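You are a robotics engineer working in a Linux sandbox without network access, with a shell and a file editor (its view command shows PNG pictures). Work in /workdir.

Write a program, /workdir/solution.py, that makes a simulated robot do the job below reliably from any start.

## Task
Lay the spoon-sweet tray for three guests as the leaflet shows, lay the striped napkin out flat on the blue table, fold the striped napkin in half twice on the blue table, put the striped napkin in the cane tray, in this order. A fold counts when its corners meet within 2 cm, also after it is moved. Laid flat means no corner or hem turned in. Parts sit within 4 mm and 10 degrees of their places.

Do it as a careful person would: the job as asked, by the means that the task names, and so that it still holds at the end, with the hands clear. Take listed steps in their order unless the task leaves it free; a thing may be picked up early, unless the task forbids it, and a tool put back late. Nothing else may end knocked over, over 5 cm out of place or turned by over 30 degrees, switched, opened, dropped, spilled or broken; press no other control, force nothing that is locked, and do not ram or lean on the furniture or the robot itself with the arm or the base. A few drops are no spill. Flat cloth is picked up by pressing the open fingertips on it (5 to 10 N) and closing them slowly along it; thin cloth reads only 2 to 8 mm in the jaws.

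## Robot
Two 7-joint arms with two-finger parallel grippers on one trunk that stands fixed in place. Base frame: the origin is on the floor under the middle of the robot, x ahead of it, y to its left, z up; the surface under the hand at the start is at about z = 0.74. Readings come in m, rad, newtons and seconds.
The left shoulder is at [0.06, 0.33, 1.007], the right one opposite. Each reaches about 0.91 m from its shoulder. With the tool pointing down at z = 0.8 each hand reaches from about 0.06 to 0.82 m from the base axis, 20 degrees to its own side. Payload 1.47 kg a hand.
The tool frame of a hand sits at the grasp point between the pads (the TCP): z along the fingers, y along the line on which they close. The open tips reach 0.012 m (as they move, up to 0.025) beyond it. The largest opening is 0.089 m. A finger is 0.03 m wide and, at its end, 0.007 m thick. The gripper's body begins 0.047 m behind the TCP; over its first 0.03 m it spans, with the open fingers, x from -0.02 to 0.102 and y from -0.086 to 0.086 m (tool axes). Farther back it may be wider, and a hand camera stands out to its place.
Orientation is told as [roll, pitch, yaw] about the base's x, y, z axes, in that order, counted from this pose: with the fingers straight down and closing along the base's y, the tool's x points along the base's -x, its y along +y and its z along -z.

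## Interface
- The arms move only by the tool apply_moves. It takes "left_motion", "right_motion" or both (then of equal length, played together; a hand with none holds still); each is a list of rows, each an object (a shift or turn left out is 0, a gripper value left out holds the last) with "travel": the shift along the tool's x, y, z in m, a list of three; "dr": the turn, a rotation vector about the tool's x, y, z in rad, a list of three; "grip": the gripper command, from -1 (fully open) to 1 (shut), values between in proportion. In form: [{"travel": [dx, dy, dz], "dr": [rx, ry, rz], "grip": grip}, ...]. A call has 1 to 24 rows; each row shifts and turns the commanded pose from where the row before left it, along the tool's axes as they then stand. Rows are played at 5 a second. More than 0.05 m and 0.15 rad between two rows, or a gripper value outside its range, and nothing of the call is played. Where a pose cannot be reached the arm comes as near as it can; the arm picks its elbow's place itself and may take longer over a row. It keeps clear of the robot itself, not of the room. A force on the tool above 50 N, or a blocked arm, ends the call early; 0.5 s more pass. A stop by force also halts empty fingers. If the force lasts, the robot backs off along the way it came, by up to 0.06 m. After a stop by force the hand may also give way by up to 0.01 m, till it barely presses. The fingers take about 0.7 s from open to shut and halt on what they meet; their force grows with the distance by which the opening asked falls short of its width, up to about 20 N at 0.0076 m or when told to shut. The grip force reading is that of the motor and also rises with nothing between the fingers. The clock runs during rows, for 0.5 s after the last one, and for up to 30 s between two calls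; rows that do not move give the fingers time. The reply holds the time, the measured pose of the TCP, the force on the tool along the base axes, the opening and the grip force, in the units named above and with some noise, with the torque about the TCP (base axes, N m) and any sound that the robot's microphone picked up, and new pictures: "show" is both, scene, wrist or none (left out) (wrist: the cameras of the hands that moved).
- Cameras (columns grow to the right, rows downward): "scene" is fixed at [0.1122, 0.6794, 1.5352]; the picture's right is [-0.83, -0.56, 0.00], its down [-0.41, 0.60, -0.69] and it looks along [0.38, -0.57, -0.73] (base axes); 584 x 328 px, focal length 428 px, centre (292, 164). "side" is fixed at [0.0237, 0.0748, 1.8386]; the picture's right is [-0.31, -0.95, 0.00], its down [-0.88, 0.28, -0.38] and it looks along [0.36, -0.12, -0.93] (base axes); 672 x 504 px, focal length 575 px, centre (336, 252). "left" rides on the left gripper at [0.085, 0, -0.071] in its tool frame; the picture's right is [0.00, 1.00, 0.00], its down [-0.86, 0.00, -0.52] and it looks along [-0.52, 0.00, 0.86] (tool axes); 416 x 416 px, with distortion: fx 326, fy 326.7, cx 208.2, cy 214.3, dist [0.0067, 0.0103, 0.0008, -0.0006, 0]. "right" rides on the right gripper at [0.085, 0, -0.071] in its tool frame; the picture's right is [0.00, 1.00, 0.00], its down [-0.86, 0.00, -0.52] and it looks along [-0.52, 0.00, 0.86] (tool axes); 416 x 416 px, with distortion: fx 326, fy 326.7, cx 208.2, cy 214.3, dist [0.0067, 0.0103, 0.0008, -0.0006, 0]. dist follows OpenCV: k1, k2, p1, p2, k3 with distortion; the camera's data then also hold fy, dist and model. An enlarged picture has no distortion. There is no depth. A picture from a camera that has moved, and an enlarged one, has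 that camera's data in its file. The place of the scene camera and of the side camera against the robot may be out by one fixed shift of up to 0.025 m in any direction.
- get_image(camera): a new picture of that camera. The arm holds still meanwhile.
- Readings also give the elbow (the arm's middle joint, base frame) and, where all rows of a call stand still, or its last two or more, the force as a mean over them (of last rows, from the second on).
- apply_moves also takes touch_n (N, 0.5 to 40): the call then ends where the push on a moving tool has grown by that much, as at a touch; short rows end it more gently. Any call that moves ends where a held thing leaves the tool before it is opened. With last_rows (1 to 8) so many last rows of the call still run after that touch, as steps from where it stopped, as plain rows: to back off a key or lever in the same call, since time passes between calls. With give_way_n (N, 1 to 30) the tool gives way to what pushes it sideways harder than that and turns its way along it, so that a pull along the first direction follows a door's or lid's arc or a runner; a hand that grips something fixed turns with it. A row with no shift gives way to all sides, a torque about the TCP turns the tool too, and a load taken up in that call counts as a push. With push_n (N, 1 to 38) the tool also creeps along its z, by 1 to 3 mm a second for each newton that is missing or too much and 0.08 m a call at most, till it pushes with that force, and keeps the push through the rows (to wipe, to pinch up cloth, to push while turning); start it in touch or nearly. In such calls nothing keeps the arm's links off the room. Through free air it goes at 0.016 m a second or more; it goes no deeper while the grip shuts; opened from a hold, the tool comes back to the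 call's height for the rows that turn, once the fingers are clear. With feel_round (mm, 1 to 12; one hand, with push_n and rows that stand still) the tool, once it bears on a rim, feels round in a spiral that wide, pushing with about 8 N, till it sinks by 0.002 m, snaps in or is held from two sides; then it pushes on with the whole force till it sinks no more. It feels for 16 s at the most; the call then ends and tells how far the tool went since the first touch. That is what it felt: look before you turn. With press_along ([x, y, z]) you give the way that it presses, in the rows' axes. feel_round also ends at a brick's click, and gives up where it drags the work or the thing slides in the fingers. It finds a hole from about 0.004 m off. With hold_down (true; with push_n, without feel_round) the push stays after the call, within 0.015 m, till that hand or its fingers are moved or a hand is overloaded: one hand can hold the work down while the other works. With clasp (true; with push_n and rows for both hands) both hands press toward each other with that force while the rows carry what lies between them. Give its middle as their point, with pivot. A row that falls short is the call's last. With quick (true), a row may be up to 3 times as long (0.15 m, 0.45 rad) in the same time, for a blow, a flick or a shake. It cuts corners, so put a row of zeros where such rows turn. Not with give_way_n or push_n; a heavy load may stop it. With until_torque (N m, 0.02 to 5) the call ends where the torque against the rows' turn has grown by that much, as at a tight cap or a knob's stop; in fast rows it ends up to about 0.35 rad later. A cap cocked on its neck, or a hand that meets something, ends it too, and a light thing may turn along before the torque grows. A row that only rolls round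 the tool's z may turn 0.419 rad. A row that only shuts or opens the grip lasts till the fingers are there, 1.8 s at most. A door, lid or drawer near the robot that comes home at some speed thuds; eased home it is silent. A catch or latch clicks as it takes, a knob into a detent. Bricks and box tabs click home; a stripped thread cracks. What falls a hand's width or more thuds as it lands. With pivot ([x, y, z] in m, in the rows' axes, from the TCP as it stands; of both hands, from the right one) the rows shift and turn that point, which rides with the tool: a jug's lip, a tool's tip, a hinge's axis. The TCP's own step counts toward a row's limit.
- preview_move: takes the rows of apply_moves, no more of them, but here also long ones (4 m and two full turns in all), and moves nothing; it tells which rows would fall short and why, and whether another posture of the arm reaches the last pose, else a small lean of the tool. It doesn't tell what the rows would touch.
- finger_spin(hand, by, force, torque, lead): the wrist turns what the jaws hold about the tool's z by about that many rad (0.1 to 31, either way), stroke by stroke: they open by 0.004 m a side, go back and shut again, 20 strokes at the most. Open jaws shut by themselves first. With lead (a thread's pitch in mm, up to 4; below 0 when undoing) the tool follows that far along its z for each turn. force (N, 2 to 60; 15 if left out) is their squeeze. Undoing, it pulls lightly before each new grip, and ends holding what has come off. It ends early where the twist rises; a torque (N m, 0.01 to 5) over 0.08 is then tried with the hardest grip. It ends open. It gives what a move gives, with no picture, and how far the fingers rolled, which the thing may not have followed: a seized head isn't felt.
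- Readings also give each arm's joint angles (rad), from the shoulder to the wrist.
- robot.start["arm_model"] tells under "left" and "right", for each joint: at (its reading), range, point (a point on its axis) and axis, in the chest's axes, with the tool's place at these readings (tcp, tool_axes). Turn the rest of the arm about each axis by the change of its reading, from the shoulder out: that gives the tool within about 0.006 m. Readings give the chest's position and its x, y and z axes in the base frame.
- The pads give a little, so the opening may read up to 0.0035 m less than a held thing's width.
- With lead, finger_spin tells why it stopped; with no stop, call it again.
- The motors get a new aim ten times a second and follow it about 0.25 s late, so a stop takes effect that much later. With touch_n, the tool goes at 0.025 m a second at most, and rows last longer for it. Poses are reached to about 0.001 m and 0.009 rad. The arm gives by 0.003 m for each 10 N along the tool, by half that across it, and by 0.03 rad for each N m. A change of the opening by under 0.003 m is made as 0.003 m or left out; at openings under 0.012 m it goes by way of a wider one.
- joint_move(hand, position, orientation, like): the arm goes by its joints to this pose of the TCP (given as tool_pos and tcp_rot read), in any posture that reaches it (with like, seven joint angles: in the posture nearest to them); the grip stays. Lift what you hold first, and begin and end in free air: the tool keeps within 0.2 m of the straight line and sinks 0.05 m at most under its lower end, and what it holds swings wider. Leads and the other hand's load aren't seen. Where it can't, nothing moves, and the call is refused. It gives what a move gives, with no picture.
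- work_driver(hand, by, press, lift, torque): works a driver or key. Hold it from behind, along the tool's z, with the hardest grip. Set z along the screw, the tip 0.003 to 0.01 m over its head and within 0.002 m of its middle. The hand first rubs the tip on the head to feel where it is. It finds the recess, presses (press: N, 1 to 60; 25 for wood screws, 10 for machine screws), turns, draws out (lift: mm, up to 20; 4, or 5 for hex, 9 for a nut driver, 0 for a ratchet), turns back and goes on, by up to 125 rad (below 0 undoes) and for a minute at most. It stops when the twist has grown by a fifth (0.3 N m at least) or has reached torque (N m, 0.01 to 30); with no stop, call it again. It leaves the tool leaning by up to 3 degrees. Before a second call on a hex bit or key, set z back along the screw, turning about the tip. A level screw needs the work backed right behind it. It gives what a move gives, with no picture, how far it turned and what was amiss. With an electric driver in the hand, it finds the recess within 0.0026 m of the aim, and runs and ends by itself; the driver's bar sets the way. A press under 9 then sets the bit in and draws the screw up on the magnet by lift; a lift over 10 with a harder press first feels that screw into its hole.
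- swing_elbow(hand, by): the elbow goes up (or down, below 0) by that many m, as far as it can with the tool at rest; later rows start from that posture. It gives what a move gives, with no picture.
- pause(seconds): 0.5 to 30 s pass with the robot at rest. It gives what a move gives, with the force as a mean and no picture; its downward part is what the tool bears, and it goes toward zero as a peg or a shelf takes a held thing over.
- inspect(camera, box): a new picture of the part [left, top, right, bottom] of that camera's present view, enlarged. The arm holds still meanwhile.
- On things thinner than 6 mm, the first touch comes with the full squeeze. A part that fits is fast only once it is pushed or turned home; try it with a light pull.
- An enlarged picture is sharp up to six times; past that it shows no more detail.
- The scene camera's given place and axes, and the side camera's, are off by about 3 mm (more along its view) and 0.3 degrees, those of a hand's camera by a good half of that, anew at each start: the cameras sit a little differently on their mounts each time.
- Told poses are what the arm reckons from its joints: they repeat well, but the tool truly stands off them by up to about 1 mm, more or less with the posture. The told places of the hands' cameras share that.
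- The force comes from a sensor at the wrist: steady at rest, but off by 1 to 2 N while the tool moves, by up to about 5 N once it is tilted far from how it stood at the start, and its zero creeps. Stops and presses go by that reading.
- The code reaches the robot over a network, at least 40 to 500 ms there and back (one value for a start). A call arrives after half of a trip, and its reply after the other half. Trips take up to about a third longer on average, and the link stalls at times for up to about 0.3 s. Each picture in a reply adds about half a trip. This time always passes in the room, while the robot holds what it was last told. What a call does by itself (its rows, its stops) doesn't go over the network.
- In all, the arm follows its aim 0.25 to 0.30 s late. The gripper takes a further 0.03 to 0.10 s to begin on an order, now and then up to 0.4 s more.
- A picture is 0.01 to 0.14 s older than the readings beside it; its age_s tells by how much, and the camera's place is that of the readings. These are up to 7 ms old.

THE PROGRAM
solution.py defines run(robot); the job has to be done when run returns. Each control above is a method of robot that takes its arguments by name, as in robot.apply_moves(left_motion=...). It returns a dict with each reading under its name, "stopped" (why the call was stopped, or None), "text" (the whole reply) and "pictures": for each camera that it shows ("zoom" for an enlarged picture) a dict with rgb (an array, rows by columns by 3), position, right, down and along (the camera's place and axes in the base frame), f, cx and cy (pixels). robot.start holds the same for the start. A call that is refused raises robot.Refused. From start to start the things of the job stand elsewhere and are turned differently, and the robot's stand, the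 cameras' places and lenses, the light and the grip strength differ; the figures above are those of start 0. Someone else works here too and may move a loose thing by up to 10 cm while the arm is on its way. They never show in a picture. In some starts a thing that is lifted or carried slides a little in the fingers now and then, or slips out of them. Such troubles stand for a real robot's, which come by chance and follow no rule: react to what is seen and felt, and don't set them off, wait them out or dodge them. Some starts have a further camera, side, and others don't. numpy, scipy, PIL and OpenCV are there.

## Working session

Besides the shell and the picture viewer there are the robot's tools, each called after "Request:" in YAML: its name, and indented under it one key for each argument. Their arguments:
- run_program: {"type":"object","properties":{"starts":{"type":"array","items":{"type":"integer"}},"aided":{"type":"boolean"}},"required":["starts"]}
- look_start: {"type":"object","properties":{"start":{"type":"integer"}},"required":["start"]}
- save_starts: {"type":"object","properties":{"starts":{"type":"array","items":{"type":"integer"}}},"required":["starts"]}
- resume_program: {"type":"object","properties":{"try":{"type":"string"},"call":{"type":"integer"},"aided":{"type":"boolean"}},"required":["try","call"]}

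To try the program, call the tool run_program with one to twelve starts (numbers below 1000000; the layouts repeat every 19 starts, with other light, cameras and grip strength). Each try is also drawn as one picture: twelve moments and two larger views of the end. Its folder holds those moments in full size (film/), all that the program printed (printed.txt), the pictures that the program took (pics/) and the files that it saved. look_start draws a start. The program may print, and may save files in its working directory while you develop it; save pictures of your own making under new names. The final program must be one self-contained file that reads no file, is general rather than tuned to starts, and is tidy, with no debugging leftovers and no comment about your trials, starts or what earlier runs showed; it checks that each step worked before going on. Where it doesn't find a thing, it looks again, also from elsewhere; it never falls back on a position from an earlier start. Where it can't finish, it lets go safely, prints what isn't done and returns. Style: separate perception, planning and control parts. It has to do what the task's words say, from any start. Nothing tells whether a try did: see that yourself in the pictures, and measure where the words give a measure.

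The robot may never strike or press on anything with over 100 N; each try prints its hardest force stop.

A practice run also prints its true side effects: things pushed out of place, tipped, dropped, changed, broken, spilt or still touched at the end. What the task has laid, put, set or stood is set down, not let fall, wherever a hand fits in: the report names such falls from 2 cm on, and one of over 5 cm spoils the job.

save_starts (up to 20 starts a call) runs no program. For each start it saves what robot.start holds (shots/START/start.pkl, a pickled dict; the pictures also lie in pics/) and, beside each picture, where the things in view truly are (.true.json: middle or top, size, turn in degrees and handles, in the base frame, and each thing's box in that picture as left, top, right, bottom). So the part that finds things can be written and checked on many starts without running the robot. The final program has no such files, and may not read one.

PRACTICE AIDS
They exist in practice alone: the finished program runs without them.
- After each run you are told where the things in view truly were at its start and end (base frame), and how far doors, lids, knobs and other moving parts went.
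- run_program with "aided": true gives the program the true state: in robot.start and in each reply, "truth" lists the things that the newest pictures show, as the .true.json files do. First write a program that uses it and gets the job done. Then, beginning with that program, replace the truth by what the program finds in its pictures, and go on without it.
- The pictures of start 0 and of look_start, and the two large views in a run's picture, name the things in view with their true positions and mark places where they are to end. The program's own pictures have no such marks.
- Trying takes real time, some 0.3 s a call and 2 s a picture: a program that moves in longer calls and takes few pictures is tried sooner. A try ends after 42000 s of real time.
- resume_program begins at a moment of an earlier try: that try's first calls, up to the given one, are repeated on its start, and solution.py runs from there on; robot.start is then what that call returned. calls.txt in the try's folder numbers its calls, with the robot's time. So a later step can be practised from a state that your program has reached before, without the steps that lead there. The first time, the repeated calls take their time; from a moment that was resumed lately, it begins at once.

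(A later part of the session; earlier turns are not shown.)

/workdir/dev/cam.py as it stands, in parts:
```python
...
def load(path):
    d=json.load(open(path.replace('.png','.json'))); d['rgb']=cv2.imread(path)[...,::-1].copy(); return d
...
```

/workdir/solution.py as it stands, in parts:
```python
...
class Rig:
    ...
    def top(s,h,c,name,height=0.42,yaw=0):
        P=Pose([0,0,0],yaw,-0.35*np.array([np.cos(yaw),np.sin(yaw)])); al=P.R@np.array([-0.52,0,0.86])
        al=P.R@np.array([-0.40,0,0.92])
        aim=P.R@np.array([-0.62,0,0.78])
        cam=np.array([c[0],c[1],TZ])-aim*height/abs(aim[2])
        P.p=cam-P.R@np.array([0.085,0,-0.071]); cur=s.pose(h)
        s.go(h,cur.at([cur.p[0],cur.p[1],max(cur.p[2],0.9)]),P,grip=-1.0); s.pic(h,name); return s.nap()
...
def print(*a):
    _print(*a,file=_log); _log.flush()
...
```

View /workdir/v/a.png

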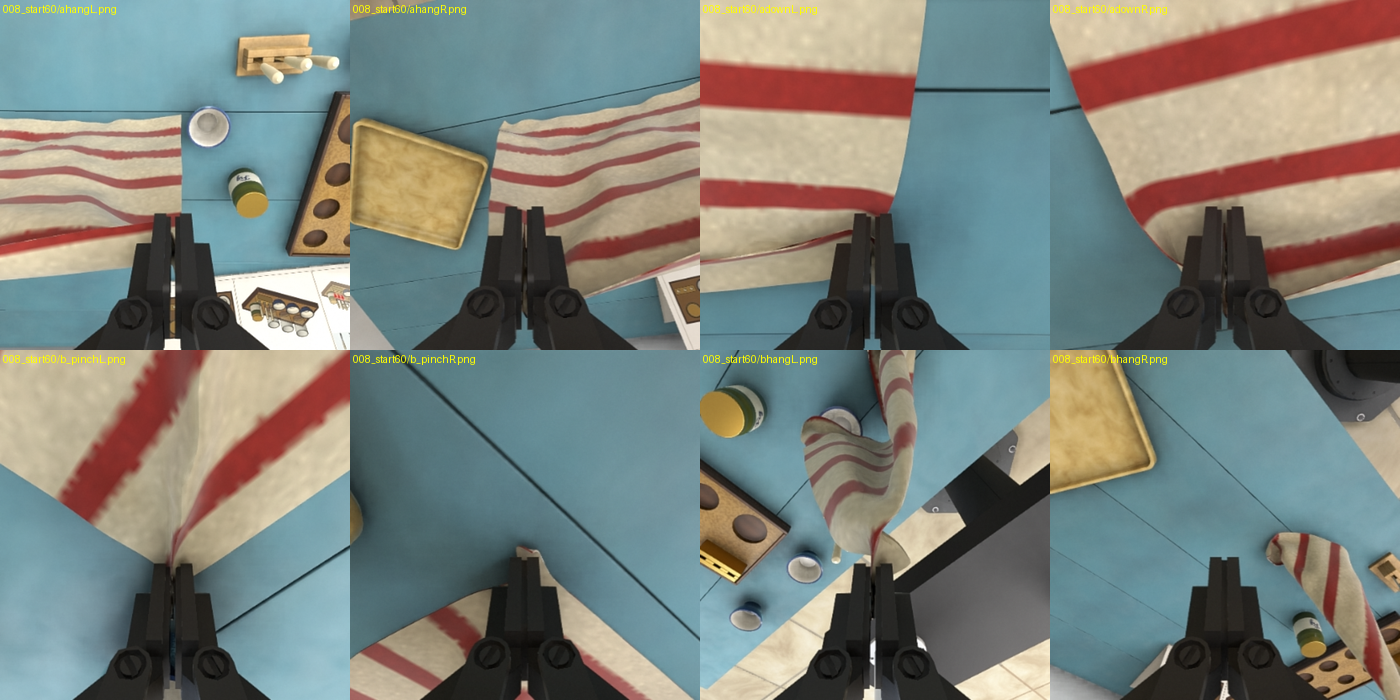

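```bash
cd /workdir
cat > dev/p1_geometry.py <<'EOF'
"""Lays the spoon-sweet tray, then spreads, folds and stows the striped napkin."""
import itertools
from dataclasses import dataclass, field

import cv2
import numpy as np
from scipy import ndimage, optimize
from scipy.spatial.transform import Rotation

# ======================================================================================
# Geometry
# ======================================================================================

TABLE_Z = 0.74
HANDS = ("left", "right")
SHOULDER = {"left": np.array([0.06, 0.33, 1.007]), "right": np.array([0.06, -0.33, 1.007])}
TOOL_DOWN = np.diag([-1.0, 1.0, -1.0])
CAMERA_AT = np.array([0.085, 0.0, -0.071])
CAMERA_PITCH = 0.543
MAX_OPENING = 0.0887
UP = np.array([0.0, 0.0, 1.0])


class Trouble(Exception):
    """A step that cannot be completed."""


def wrap(angle, period=2 * np.pi):
    return (angle + period / 2) % period - period / 2


def unit(v):
    v = np.asarray(v, float)
    return v / max(np.linalg.norm(v), 1e-12)


def heading(angle):
    return np.array([np.cos(angle), np.sin(angle)])


def bearing(v):
    return float(np.arctan2(v[1], v[0]))


def turn2(angle):
    c, s = np.cos(angle), np.sin(angle)
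    return np.array([[c, -s], [s, c]])


def dist(a, b):
    return float(np.linalg.norm(np.asarray(a, float) - np.asarray(b, float)))


def lifted(xy, height):
    """Table points raised to a height over the table top."""
    xy = np.asarray(xy, float)[..., :2]
    z = np.broadcast_to(TABLE_Z + np.asarray(height, float), xy.shape[:-1])
    return np.concatenate([xy, z[..., None]], -1)


def rotation(vector):
    return cv2.Rodrigues(np.asarray(vector, float))[0]


class Pose:
    """A tool pose: place, turn about the vertical, and the way the fingers lean from straight down."""

    def __init__(self, p, yaw=0.0, lean=(0.0, 0.0)):
        self.p, self.yaw, self.lean = np.array(p, float), float(yaw), np.array(lean, float)
        self.R = rotation([self.lean[1], -self.lean[0], 0.0]) @ rotation([0.0, 0.0, self.yaw]) @ TOOL_DOWN

    @staticmethod
    def from_axes(p, R, near_yaw):
        z = R[:, 2]
        lean = unit(z[:2]) * np.arctan2(np.hypot(z[0], z[1]), -z[2])
        upright = rotation([lean[1], -lean[0], 0.0]).T @ R @ TOOL_DOWN
        return Pose(p, near_yaw + wrap(bearing(upright[:, 0]) - near_yaw), lean)

    @property
    def xy(self):
        return self.p[:2]

    @property
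    def height(self):
        return self.p[2] - TABLE_Z

    def at(self, p):
        return Pose(p, self.yaw, self.lean)

    def moved(self, xy=(0.0, 0.0), up=0.0):
        return self.at(self.p + [xy[0], xy[1], up])

    def at_height(self, height):
        return self.at(lifted(self.p, height))

    def mix(self, other, t):
        return Pose(self.p + (other.p - self.p) * t, self.yaw + (other.yaw - self.yaw) * t,
                    self.lean + (other.lean - self.lean) * t)


def arm_posture(hand, pose):
    """With the elbow up: distance from shoulder to wrist, wrist bend, and the tool's turn on the wrist."""
    z = pose.R[:, 2]
    flange = pose.p - 0.247 * z - SHOULDER[hand]
    out = unit([flange[0], flange[1], 0.0])
    link = unit(out - (out @ z) * z)
    for _ in range(4):
        wrist = flange - 0.076 * link
        span = np.linalg.norm(wrist)
        ahead = wrist / span
        upward = unit(UP - ahead[2] * ahead)
        dip = np.arccos(np.clip((0.3512 ** 2 + span ** 2 - 0.2977 ** 2) / (2 * 0.3512 * span), -1, 1)) + 0.2225
        forearm = np.cos(dip) * ahead - np.sin(dip) * upward
        link = unit(forearm - (forearm @ z) * z)
    bend = np.arccos(np.clip(forearm @ z, -1, 1)) * np.sign(link @ out)
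    turn = np.arctan2(link @ -pose.R[:, 1], link @ -pose.R[:, 0]) % (2 * np.pi)
    return span, bend, turn


def reach_margin(hand, pose):
    """Positive where the arm takes the pose with room to spare; roughly in metres."""
    span, bend, turn = arm_posture(hand, pose)
    return min(0.638 - span, span - 0.165, 0.1 * (bend - 0.2), 0.1 * (np.pi - 0.35 - abs(turn - np.pi)))


def wound(hand, pose):
    """The same pose, with its yaw counted on the branch that the wrist's last joint can follow."""
    ahead = bearing(pose.p - 0.2 * pose.R[:, 2] - SHOULDER[hand])
    near = ahead + arm_posture(hand, pose)[2]
    return Pose(pose.p, near + wrap(pose.yaw - near), pose.lean)


def viewing_pose(target, distance, yaw, slant, row=0.0):
    """The tool pose whose camera sees a point from that distance, `slant` off the vertical toward `yaw`,
    `row` rad above the picture's middle."""
    pose = Pose([0, 0, 0], yaw, heading(yaw) * (slant + row - CAMERA_PITCH))
    sight = np.append(heading(yaw) * np.sin(slant), -np.cos(slant))
    return pose.at(np.asarray(target, float) - distance * sight - pose.R @ CAMERA_AT)

EOF
cat > dev/p4_control.py <<'EOF'

# ======================================================================================
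# Control
# ======================================================================================

ROW_TIME = 0.2
ROWS_PER_CALL = 24
ROW_TURN = 0.14


def grip_command(opening):
    return float(np.clip(1 - 2 * opening / MAX_OPENING, -1, 1))


class Arms:
    """Moves the hands along straight stretches and keeps the newest readings."""

    def __init__(self, robot):
        self.robot = robot
        self.readings = robot.start

    def pose(self, hand):
        p = np.array(self.readings[hand + "_tool_pos"])
        R = Rotation.from_euler("xyz", self.readings[hand + "_tcp_rot"]).as_matrix() @ TOOL_DOWN
        last_joint = self.readings[hand + "_joint angles"][6] * (1 if hand == "left" else -1)
        return Pose.from_axes(p, R, bearing(p - 0.2 * R[:, 2] - SHOULDER[hand]) + np.pi + last_joint)

    def opening(self, hand):
        return self.readings[hand + "_width"]

    def squeeze(self, hand):
        return self.readings[hand + "_grip_force"]

    def force(self, hand):
        return np.array(self.readings[hand + "_ft_force"])

    def play(self, rows, **options):
        """Plays rows and tells how the call ended: done, touch, lost, short or blocked."""
        self.readings = self.robot.apply_moves(**{hand + "_motion": r for hand, r in rows.items()}, **options)
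        stopped = self.readings["stopped"]
        if stopped:
            return "touch" if "as was asked" in stopped else "lost" if "held" in stopped else "blocked"
        return "short" if "out of reach" in self.readings["text"] else "done"

    def rows(self, ways, speed, opening=None):
        """Rows of equal number that take each hand through its poses."""
        tracks = {hand: [self.pose(hand)] for hand in ways}
        for goals in zip(*ways.values()):
            goals = {hand: wound(hand, goal) for hand, goal in zip(ways, goals)}
            steps = 1
            for hand, b in goals.items():
                a = tracks[hand][-1]
                steps = max(steps, dist(a.p, b.p) / (speed * ROW_TIME),
                            (abs(b.yaw - a.yaw) + dist(a.lean, b.lean)) / ROW_TURN)
            steps = int(np.ceil(steps))
            for hand, b in goals.items():
                a = tracks[hand][-1]
                tracks[hand] += [a.mix(b, (i + 1) / steps) for i in range(steps)]
        grip = {} if opening is None else {"grip": grip_command(opening)}
        return {hand: [dict(grip, travel=(a.R.T @ (b.p - a.p)).tolist(),
                            dr=Rotation.from_matrix(a.R.T @ b.R).as_rotvec().tolist())
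                       for a, b in zip(track, track[1:])] for hand, track in tracks.items()}

    def follow(self, ways, speed=0.22, opening=None, **options):
        rows = self.rows(ways, speed, opening)
        count = len(next(iter(rows.values())))
        for first in range(0, count, ROWS_PER_CALL):
            outcome = self.play({hand: r[first:first + ROWS_PER_CALL] for hand, r in rows.items()}, **options)
            if outcome != "done":
                return outcome
        return "done"

    def go(self, hand, *poses, **options):
        return self.follow({hand: poses}, **options)

    def settle(self, hand, pose, tolerance=0.0006):
        """Takes out what the joints' friction leaves of a move."""
        for _ in range(3):
            if dist(self.pose(hand).p, pose.p) < tolerance:
                break
            self.go(hand, pose)

    def set_opening(self, hands, opening, rows=2, **options):
        """Opens or shuts the jaws evenly over a number of rows."""
        ramps = {hand: np.linspace(grip_command(self.opening(hand)), grip_command(opening), rows + 1)[1:]
                 for hand in hands}
        return self.play({hand: [{"grip": float(g)} for g in ramp] for hand, ramp in ramps.items()}, **options)

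    def rest(self, seconds=0.5):
        self.readings = self.robot.pause(seconds=seconds)

    def raise_elbow(self, hand):
        """Swings the elbow back over the line from shoulder to hand if it has drifted aside."""
        pose = self.pose(hand)
        ahead = unit((pose.p - 0.247 * pose.R[:, 2] - SHOULDER[hand])[:2])
        elbow = np.array(self.readings[hand + "_elbow"]) - SHOULDER[hand]
        if abs(ahead[0] * elbow[1] - ahead[1] * elbow[0]) > 0.06:
            try:
                self.readings = self.robot.swing_elbow(hand=hand, by=0.15)
            except self.robot.Refused:
                pass

    def picture(self, hand, box=None):
        if box is None:
            return self.robot.get_image(camera=hand)["pictures"][hand]
        return self.robot.inspect(camera=hand, box=[int(round(v)) for v in box])["pictures"]["zoom"]

EOF
cat > dev/debug.py <<'EOF'

# ---- debug wrapper (not in the final program)
import pickle as _pk, time as _time, builtins as _bi, traceback as _tb
_log = open('log.txt', 'w'); _T0 = _time.time()
def note(*a):
    with np.printoptions(precision=4, suppress=True, linewidth=200):
        _bi.print(*[round(x, 4) if isinstance(x, float) else x for x in a], file=_log); _log.flush()
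Pose.__repr__ = lambda s: 'P(%.4f %.4f h%.4f y%.2f l%.2f,%.2f)' % (s.p[0], s.p[1], s.p[2]-TABLE_Z, s.yaw, *s.lean)
class Spy:
    def __init__(s, robot):
        s._r = robot; s.start = robot.start; s.Refused = robot.Refused; s.n = 0; s.last = robot.start; s.truth = robot.start.get('truth'); s.tag = ''
    def __getattr__(s, name):
        f = getattr(s._r, name)
        def call(**kw):
            rep = f(**kw); s.n += 1
            import sys
            fr = sys._getframe(1); chain = []
            while fr and len(chain) < 9: chain.append(fr.f_code.co_name); fr = fr.f_back
            chain = [c for c in chain if c not in ('play', 'follow', 'go', 'picture', 'run', '_run', '<module>', '_run_code', '_run_module_as_main','<listcomp>','<genexpr>')][:3]
            if 'time_s' in rep:
                s.last = rep; A = Arms(s); A.readings = rep
                hs = [h for h in HANDS if h + '_motion' in kw or kw.get('hand') == h] or (list(HANDS) if name == 'pause' else [])
                ex = [l[:30]+'..'+l[-80:] if 'reach' in l else l[:75] for l in rep['text'].split('\n') if not l.startswith(('time_s','left_','right_','chest','left joints','right joints','stops so'))]
                ex = ['touch' if 'force on the tool changed' in e else e for e in ex]
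                note('  #%d t%.0f/%.0f %s' % (s.n, rep['time_s'], _time.time()-_T0, '<'.join(chain)), *['%s %r F%s w%.4f g%.0f' % (h[0].upper(), A.pose(h), str(rep[h+'_ft_force']).replace(' ',''), rep[h+'_width'], rep[h+'_grip_force']) for h in hs], *ex)
            for k, p in rep.get('pictures', {}).items():
                s.truth = rep.get('truth')
                _pk.dump(dict(p, truth=rep.get('truth'), camera=kw.get('camera'), box=kw.get('box'), readings={a: b for a, b in s.last.items() if a.startswith(('left_', 'right_', 'time'))}, chain=chain), open('c%03d.pkl' % s.n, 'wb'))
                nap = [t for t in rep.get('truth') or [] if t['name'] == 'striped napkin']
                note('  #%d pic %s %s' % (s.n, kw.get('camera'), '<'.join(chain)), *([str(nap[0]['own_corners']).replace(' ',''), nap[0]['lies_open']] if nap and s.tag == 'cloth' else []))
            return rep
        return call
_run = run
def run(robot):
    try:
        return _run(Spy(robot))
    except Exception:
        note(_tb.format_exc()); raise
EOF
cat > dev/build.py <<'EOF'
import sys,glob,re
args=sys.argv[1:]
src=''.join(open(f).read() for f in sorted(glob.glob('/workdir/dev/p[0-9]*.py')))
if 'final' in args:
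    src=re.sub(r'(?m)^\s*note\(.*\)\n','',src)
else:
    for a in args: src+='\n'+open(a).read()
    src+=open('/workdir/dev/debug.py').read()
open('/workdir/solution.py','w').write(src)
compile(src,'solution.py','exec')
EOF
cat > dev/pk.py <<'EOF'
import sys,pickle,cv2,numpy as np
out,cols,size=sys.argv[1],int(sys.argv[2]),int(sys.argv[3]); T=[]
for f in sys.argv[4:]:
    im=cv2.resize(pickle.load(open(f,'rb'))['rgb'],(size,size),interpolation=cv2.INTER_AREA if size<416 else cv2.INTER_CUBIC)
    cv2.putText(im,'/'.join(f.split('/')[-2:])[:-4],(4,14),0,0.45,(255,255,0),1); T.append(im)
while len(T)%cols: T.append(T[0]*0)
cv2.imwrite(out,np.vstack([np.hstack(T[i:i+cols]) for i in range(0,len(T),cols)])[...,::-1])
EOF
cat > dev/x_measure.py <<'EOF'
def run(robot):
    A=Arms(robot)
    T=robot.start['truth']
    def find(n): return [t for t in T if t['name']==n and 'centre' in t]
    def go(h,*P,**k):
        A.go(h,*P,**k); note('     model',np.array(arm_posture(h,A.pose(h))),A.readings[h+'_joint angles'],A.readings[h+'_elbow'])
    # gripper from two sides
    R=Pose([0.45,-0.15,0.92],-np.pi/2)
    go('right',R)
    go('left',viewing_pose([0.45,-0.15,0.96],0.33,-np.pi/2,1.5))
    for w in (0.0887,0.062,0.05,0.02,0.0):
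        A.set_opening(['right'],w); A.picture('left',[58,58,358,358])
    go('right',Pose(R.p,np.pi)); A.picture('left')
    A.set_opening(['right'],0.0887)
    go('right',Pose([0.35,-0.4,1.0],-1.5))
    tr=np.array(find('serving tray')[0]['centre']); tr[2]=0.755
    go('left',Pose([0.4,0.15,1.02],4.7))
    for yaw in (4.9,3.4,1.8,0.2):
        go('left',viewing_pose(tr,0.33,yaw,0.25,0.1)); A.picture('left')
    fb=np.array(find('fork block')[0]['centre']); fb[2]=0.795
    go('left',Pose([0.45,0.1,1.02],3.3))
    go('left',viewing_pose(fb,0.22,np.radians(192),1.0)); A.picture('left',[88,88,328,328])
    go('left',Pose([0.4,0.2,1.02],4.5))
    for n,i,yaw,z in(('fig sweet jar',0,4.4,0.774),('sweet dish',1,4.9,0.756),('guest glass',0,4.6,0.778)):
        c=np.array(find(n)[i]['centre']); note(n,c)
        P=viewing_pose(c,0.27,yaw,1.05); go('left',P.at_height(0.25),P); A.picture('left',[148,154,268,274]); go('left',P.at_height(0.25))
    c=np.array([0.49,0.03,0.775])
    P=viewing_pose(c,0.24,4.57,0.9); go('left',P.at_height(0.25),P); A.picture('left',[108,114,308,314])
    P=viewing_pose(c,0.2,4.57,0.1); go('left',P.at_height(0.25),P); A.picture('left',[128,134,288,294])
EOF
python3 dev/build.py dev/x_measure.py
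```

```text
(no output)
```

Request:
run_program:
  starts: [0]
  aided: true

```text
start 0: the program ran to its end; ended at 68 s after 43 calls; force stops 0; side effects: none; picture: runs/010_start0/film.png
truly, at the start (base frame, m): serving tray middle [0.536, 0.117, 0.761], turned -98.0 degrees; guest glass middle [0.41, 0.405, 0.778], turned 129.0 degrees; sweet dish middle [0.271, 0.227, 0.756], turned 111.0 degrees; sweet fork middle [0.344, 0.09, 0.8], turned -78.0 degrees; guest glass middle [0.54, 0.428, 0.778], turned 31.0 degrees; sweet dish middle [0.361, 0.3, 0.756], turned -75.0 degrees; sweet fork middle [0.349, 0.066, 0.8], turned -78.0 degrees; guest glass middle [0.496, 0.326, 0.778], turned 56.0 degrees; sweet dish middle [0.449, -0.097, 0.756], turned -111.0 degrees; sweet fork middle [0.359, 0.044, 0.8], turned -78.0 degrees; fig sweet jar middle [0.374, 0.199, 0.774], turned 131.0 degrees; striped napkin middle [0.468, -0.205, 0.755], its own corners [[0.357, -0.154, 0.741], [0.399, -0.19, 0.741], [0.548, -0.212, 0.741], [0.526, -0.111, 0.742]], 32% lying open; blue table top [0.605, -0.05, 0.74], turned 90.0 degrees; cane tray top [0.466, -0.45, 0.745], turned 128.0 degrees; fork block middle [0.352, 0.067, 0.757], turned -78.0 degrees; cane tray middle [0.466, -0.45, 0.751], turned -52.0 degrees
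truly, at the end (base frame, m): serving tray middle [0.536, 0.117, 0.761], turned -98.0 degrees; guest glass middle [0.41, 0.405, 0.778], turned 129.0 degrees; sweet dish middle [0.271, 0.227, 0.756], turned 111.0 degrees; sweet fork middle [0.344, 0.09, 0.8], turned -78.0 degrees; guest glass middle [0.54, 0.428, 0.778], turned 31.0 degrees; sweet dish middle [0.361, 0.3, 0.756], turned -75.0 degrees; sweet fork middle [0.349, 0.066, 0.8], turned -78.0 degrees; guest glass middle [0.496, 0.326, 0.778], turned 56.0 degrees; sweet dish middle [0.449, -0.097, 0.756], turned -111.0 degrees; sweet fork middle [0.359, 0.044, 0.8], turned -78.0 degrees; fig sweet jar middle [0.374, 0.199, 0.774], turned 131.0 degrees; striped napkin middle [0.468, -0.205, 0.755], its own corners [[0.357, -0.154, 0.741], [0.399, -0.19, 0.741], [0.548, -0.212, 0.741], [0.526, -0.111, 0.742]], 32% lying open; blue table top [0.605, -0.05, 0.74], turned 90.0 degrees; cane tray top [0.466, -0.45, 0.745], turned 128.0 degrees; fork block middle [0.352, 0.067, 0.757], turned -78.0 degrees; cane tray middle [0.466, -0.45, 0.751], turned -52.0 degrees
```

```bash
cd /workdir/runs; grep -E "model|reach|stop" 010*/log.txt | cut -c1-200 | head -12; grep -v -E "^  " 010*/log.txt; python3 ../dev/pk.py ../v/a.png 4 400 010*/c*.pkl
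```

```text
     model [0.3888 0.9551 4.2778] [1.206, -0.103, -0.759, 2.265, -0.087, 0.956, -1.07] [0.0972, -0.336, 1.3019]
     model [0.3714 1.0809 4.3093] [0.38, -0.178, -0.145, 2.337, 1.108, 1.058, 1.176] [0.062, 0.3368, 1.305]
     model [0.3874 0.9485 2.709 ] [1.047, -0.094, -0.604, 2.269, -0.063, 0.949, 0.483] [0.094, -0.3319, 1.3029]
     model [0.3268 1.2644 5.0204] [0.956, -1.052, -0.812, 2.438, -0.684, 1.58, -1.175] [-0.0452, -0.546, 1.183]
     model [0.4042 1.2497 5.1818] [0.309, -0.316, 0.154, 2.204, 0.051, 1.251, 1.995] [0.018, 0.335, 1.3021]
     model [0.5226 1.3587 5.4131] [0.297, 0.236, 0.195, 1.672, -0.195, 1.367, 2.302] [0.1711, 0.286, 1.2799]
     model [0.4705 0.9929 3.9274] [0.187, 0.084, 0.278, 1.925, -0.183, 0.995, 0.806] [0.131, 0.3019, 1.295]
     model [0.4785 1.0503 2.0879] [0.061, 0.106, 0.33, 1.892, 0.148, 1.044, -1.026] [0.1389, 0.3081, 1.2929]
     model [0.5304 1.4111 0.5636] [0.0, 0.278, 0.447, 1.635, -0.005, 1.403, -2.496] [0.186, 0.3069, 1.2759]
     model [0.4575 1.2453 3.8341] [0.147, -0.091, 0.372, 1.983, 0.031, 1.244, 0.665] [0.079, 0.3081, 1.3028]
     model [0.4733 1.3311 3.6824] [0.133, 0.293, 0.351, 1.918, 0.197, 1.309, 0.611] [0.1879, 0.2949, 1.2728]
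     model [0.3879 1.2598 4.8658] [0.03, -0.403, 0.283, 2.267, 0.113, 1.265, 1.616] [-0.0089, 0.3171, 1.2959]
fig sweet jar [0.374 0.199 0.774]
sweet dish [0.361 0.3   0.756]
guest glass [0.41  0.405 0.778]
```

View /workdir/v/a.png

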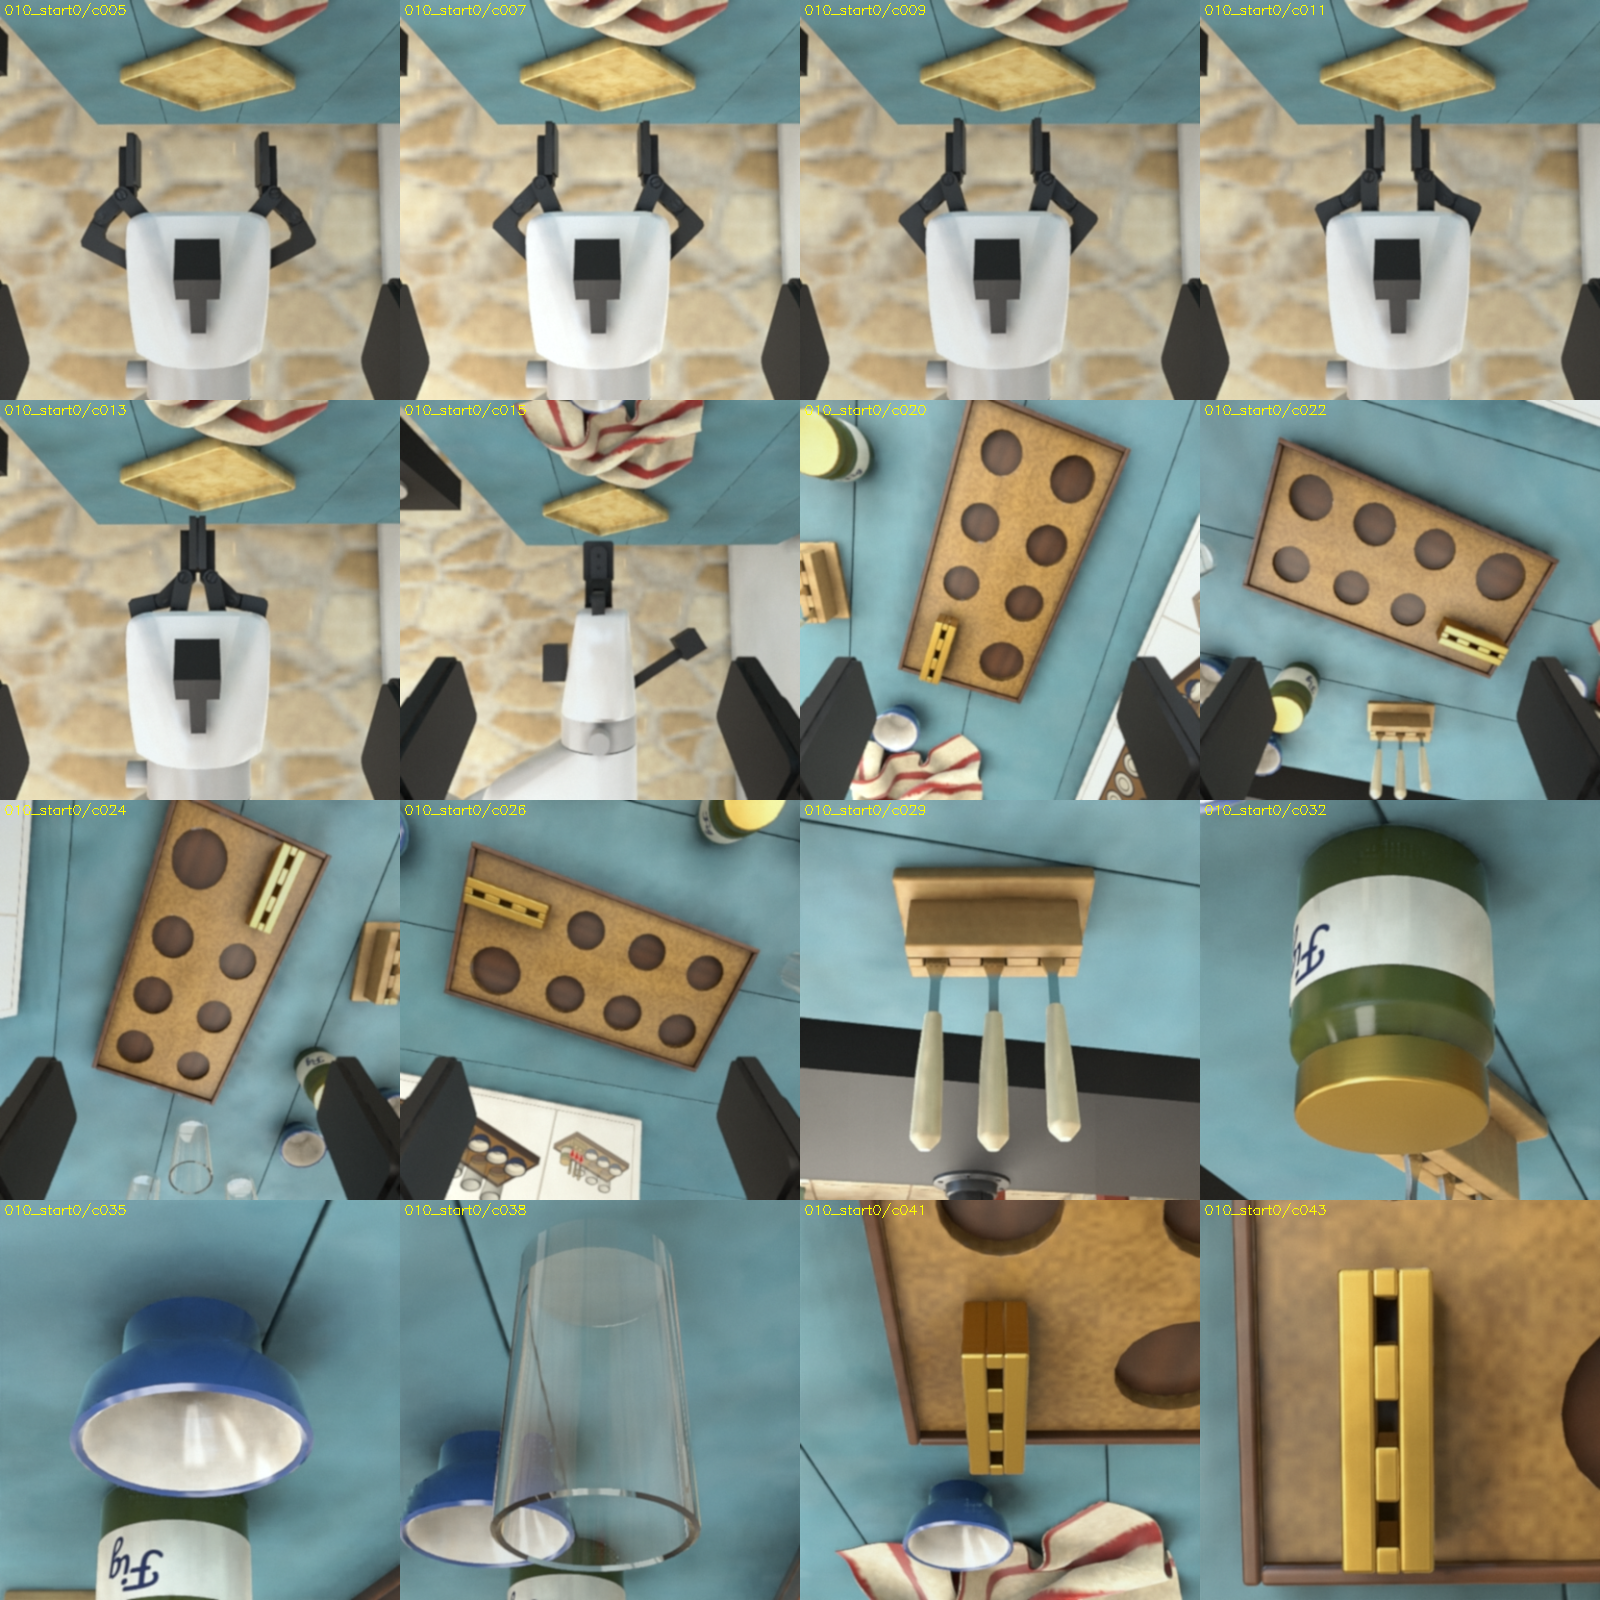

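```bash
cd /workdir; ls; ls dev runs v | head -150; cat dev/p1_geometry.py
```

```text
dev
pics
runs
shots
solution.py
start0
v
dev:
base.py
build.py
cam.py
debug.py
mont.py
ortho.py
p1_geometry.py
p4_control.py
pk.py
x_measure.py

runs:
002_start0
003_start9
004_start17
004_start18
004_start3
004_start9
005_start17
005_start3
005_start9
006_start15
006_start17
006_start3
006_start9
008_start22
008_start3
008_start41
008_start60
009_start22
010_start0

v:
a.png
side_0.png
side_12.png
side_18.png
side_6.png
"""Lays the spoon-sweet tray, then spreads, folds and stows the striped napkin."""
import itertools
from dataclasses import dataclass, field

import cv2
import numpy as np
from scipy import ndimage, optimize
from scipy.spatial.transform import Rotation

# ======================================================================================
# Geometry
# ======================================================================================

TABLE_Z = 0.74
HANDS = ("left", "right")
SHOULDER = {"left": np.array([0.06, 0.33, 1.007]), "right": np.array([0.06, -0.33, 1.007])}
TOOL_DOWN = np.diag([-1.0, 1.0, -1.0])
CAMERA_AT = np.array([0.085, 0.0, -0.071])
CAMERA_PITCH = 0.543
MAX_OPENING = 0.0887
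UP = np.array([0.0, 0.0, 1.0])


class Trouble(Exception):
    """A step that cannot be completed."""


def wrap(angle, period=2 * np.pi):
    return (angle + period / 2) % period - period / 2


def unit(v):
    v = np.asarray(v, float)
    return v / max(np.linalg.norm(v), 1e-12)


def heading(angle):
    return np.array([np.cos(angle), np.sin(angle)])


def bearing(v):
    return float(np.arctan2(v[1], v[0]))


def turn2(angle):
    c, s = np.cos(angle), np.sin(angle)
    return np.array([[c, -s], [s, c]])


def dist(a, b):
    return float(np.linalg.norm(np.asarray(a, float) - np.asarray(b, float)))


def lifted(xy, height):
    """Table points raised to a height over the table top."""
    xy = np.asarray(xy, float)[..., :2]
    z = np.broadcast_to(TABLE_Z + np.asarray(height, float), xy.shape[:-1])
    return np.concatenate([xy, z[..., None]], -1)


def rotation(vector):
    return cv2.Rodrigues(np.asarray(vector, float))[0]


class Pose:
    """A tool pose: place, turn about the vertical, and the way the fingers lean from straight down."""

    def __init__(self, p, yaw=0.0, lean=(0.0, 0.0)):
        self.p, self.yaw, self.lean = np.array(p, float), float(yaw), np.array(lean, float)
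        self.R = rotation([self.lean[1], -self.lean[0], 0.0]) @ rotation([0.0, 0.0, self.yaw]) @ TOOL_DOWN

    @staticmethod
    def from_axes(p, R, near_yaw):
        z = R[:, 2]
        lean = unit(z[:2]) * np.arctan2(np.hypot(z[0], z[1]), -z[2])
        upright = rotation([lean[1], -lean[0], 0.0]).T @ R @ TOOL_DOWN
        return Pose(p, near_yaw + wrap(bearing(upright[:, 0]) - near_yaw), lean)

    @property
    def xy(self):
        return self.p[:2]

    @property
    def height(self):
        return self.p[2] - TABLE_Z

    def at(self, p):
        return Pose(p, self.yaw, self.lean)

    def moved(self, xy=(0.0, 0.0), up=0.0):
        return self.at(self.p + [xy[0], xy[1], up])

    def at_height(self, height):
        return self.at(lifted(self.p, height))

    def mix(self, other, t):
        return Pose(self.p + (other.p - self.p) * t, self.yaw + (other.yaw - self.yaw) * t,
                    self.lean + (other.lean - self.lean) * t)


def arm_posture(hand, pose):
    """With the elbow up: distance from shoulder to wrist, wrist bend, and the tool's turn on the wrist."""
    z = pose.R[:, 2]
    flange = pose.p - 0.247 * z - SHOULDER[hand]
    out = unit([flange[0], flange[1], 0.0])
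    link = unit(out - (out @ z) * z)
    for _ in range(4):
        wrist = flange - 0.076 * link
        span = np.linalg.norm(wrist)
        ahead = wrist / span
        upward = unit(UP - ahead[2] * ahead)
        dip = np.arccos(np.clip((0.3512 ** 2 + span ** 2 - 0.2977 ** 2) / (2 * 0.3512 * span), -1, 1)) + 0.2225
        forearm = np.cos(dip) * ahead - np.sin(dip) * upward
        link = unit(forearm - (forearm @ z) * z)
    bend = np.arccos(np.clip(forearm @ z, -1, 1)) * np.sign(link @ out)
    turn = np.arctan2(link @ -pose.R[:, 1], link @ -pose.R[:, 0]) % (2 * np.pi)
    return span, bend, turn


def reach_margin(hand, pose):
    """Positive where the arm takes the pose with room to spare; roughly in metres."""
    span, bend, turn = arm_posture(hand, pose)
    return min(0.638 - span, span - 0.165, 0.1 * (bend - 0.2), 0.1 * (np.pi - 0.35 - abs(turn - np.pi)))


def wound(hand, pose):
    """The same pose, with its yaw counted on the branch that the wrist's last joint can follow."""
    ahead = bearing(pose.p - 0.2 * pose.R[:, 2] - SHOULDER[hand])
    near = ahead + arm_posture(hand, pose)[2]
    return Pose(pose.p, near + wrap(pose.yaw - near), pose.lean)


def viewing_pose(target, distance, yaw, slant, row=0.0):
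    """The tool pose whose camera sees a point from that distance, `slant` off the vertical toward `yaw`,
    `row` rad above the picture's middle."""
    pose = Pose([0, 0, 0], yaw, heading(yaw) * (slant + row - CAMERA_PITCH))
    sight = np.append(heading(yaw) * np.sin(slant), -np.cos(slant))
    return pose.at(np.asarray(target, float) - distance * sight - pose.R @ CAMERA_AT)
```

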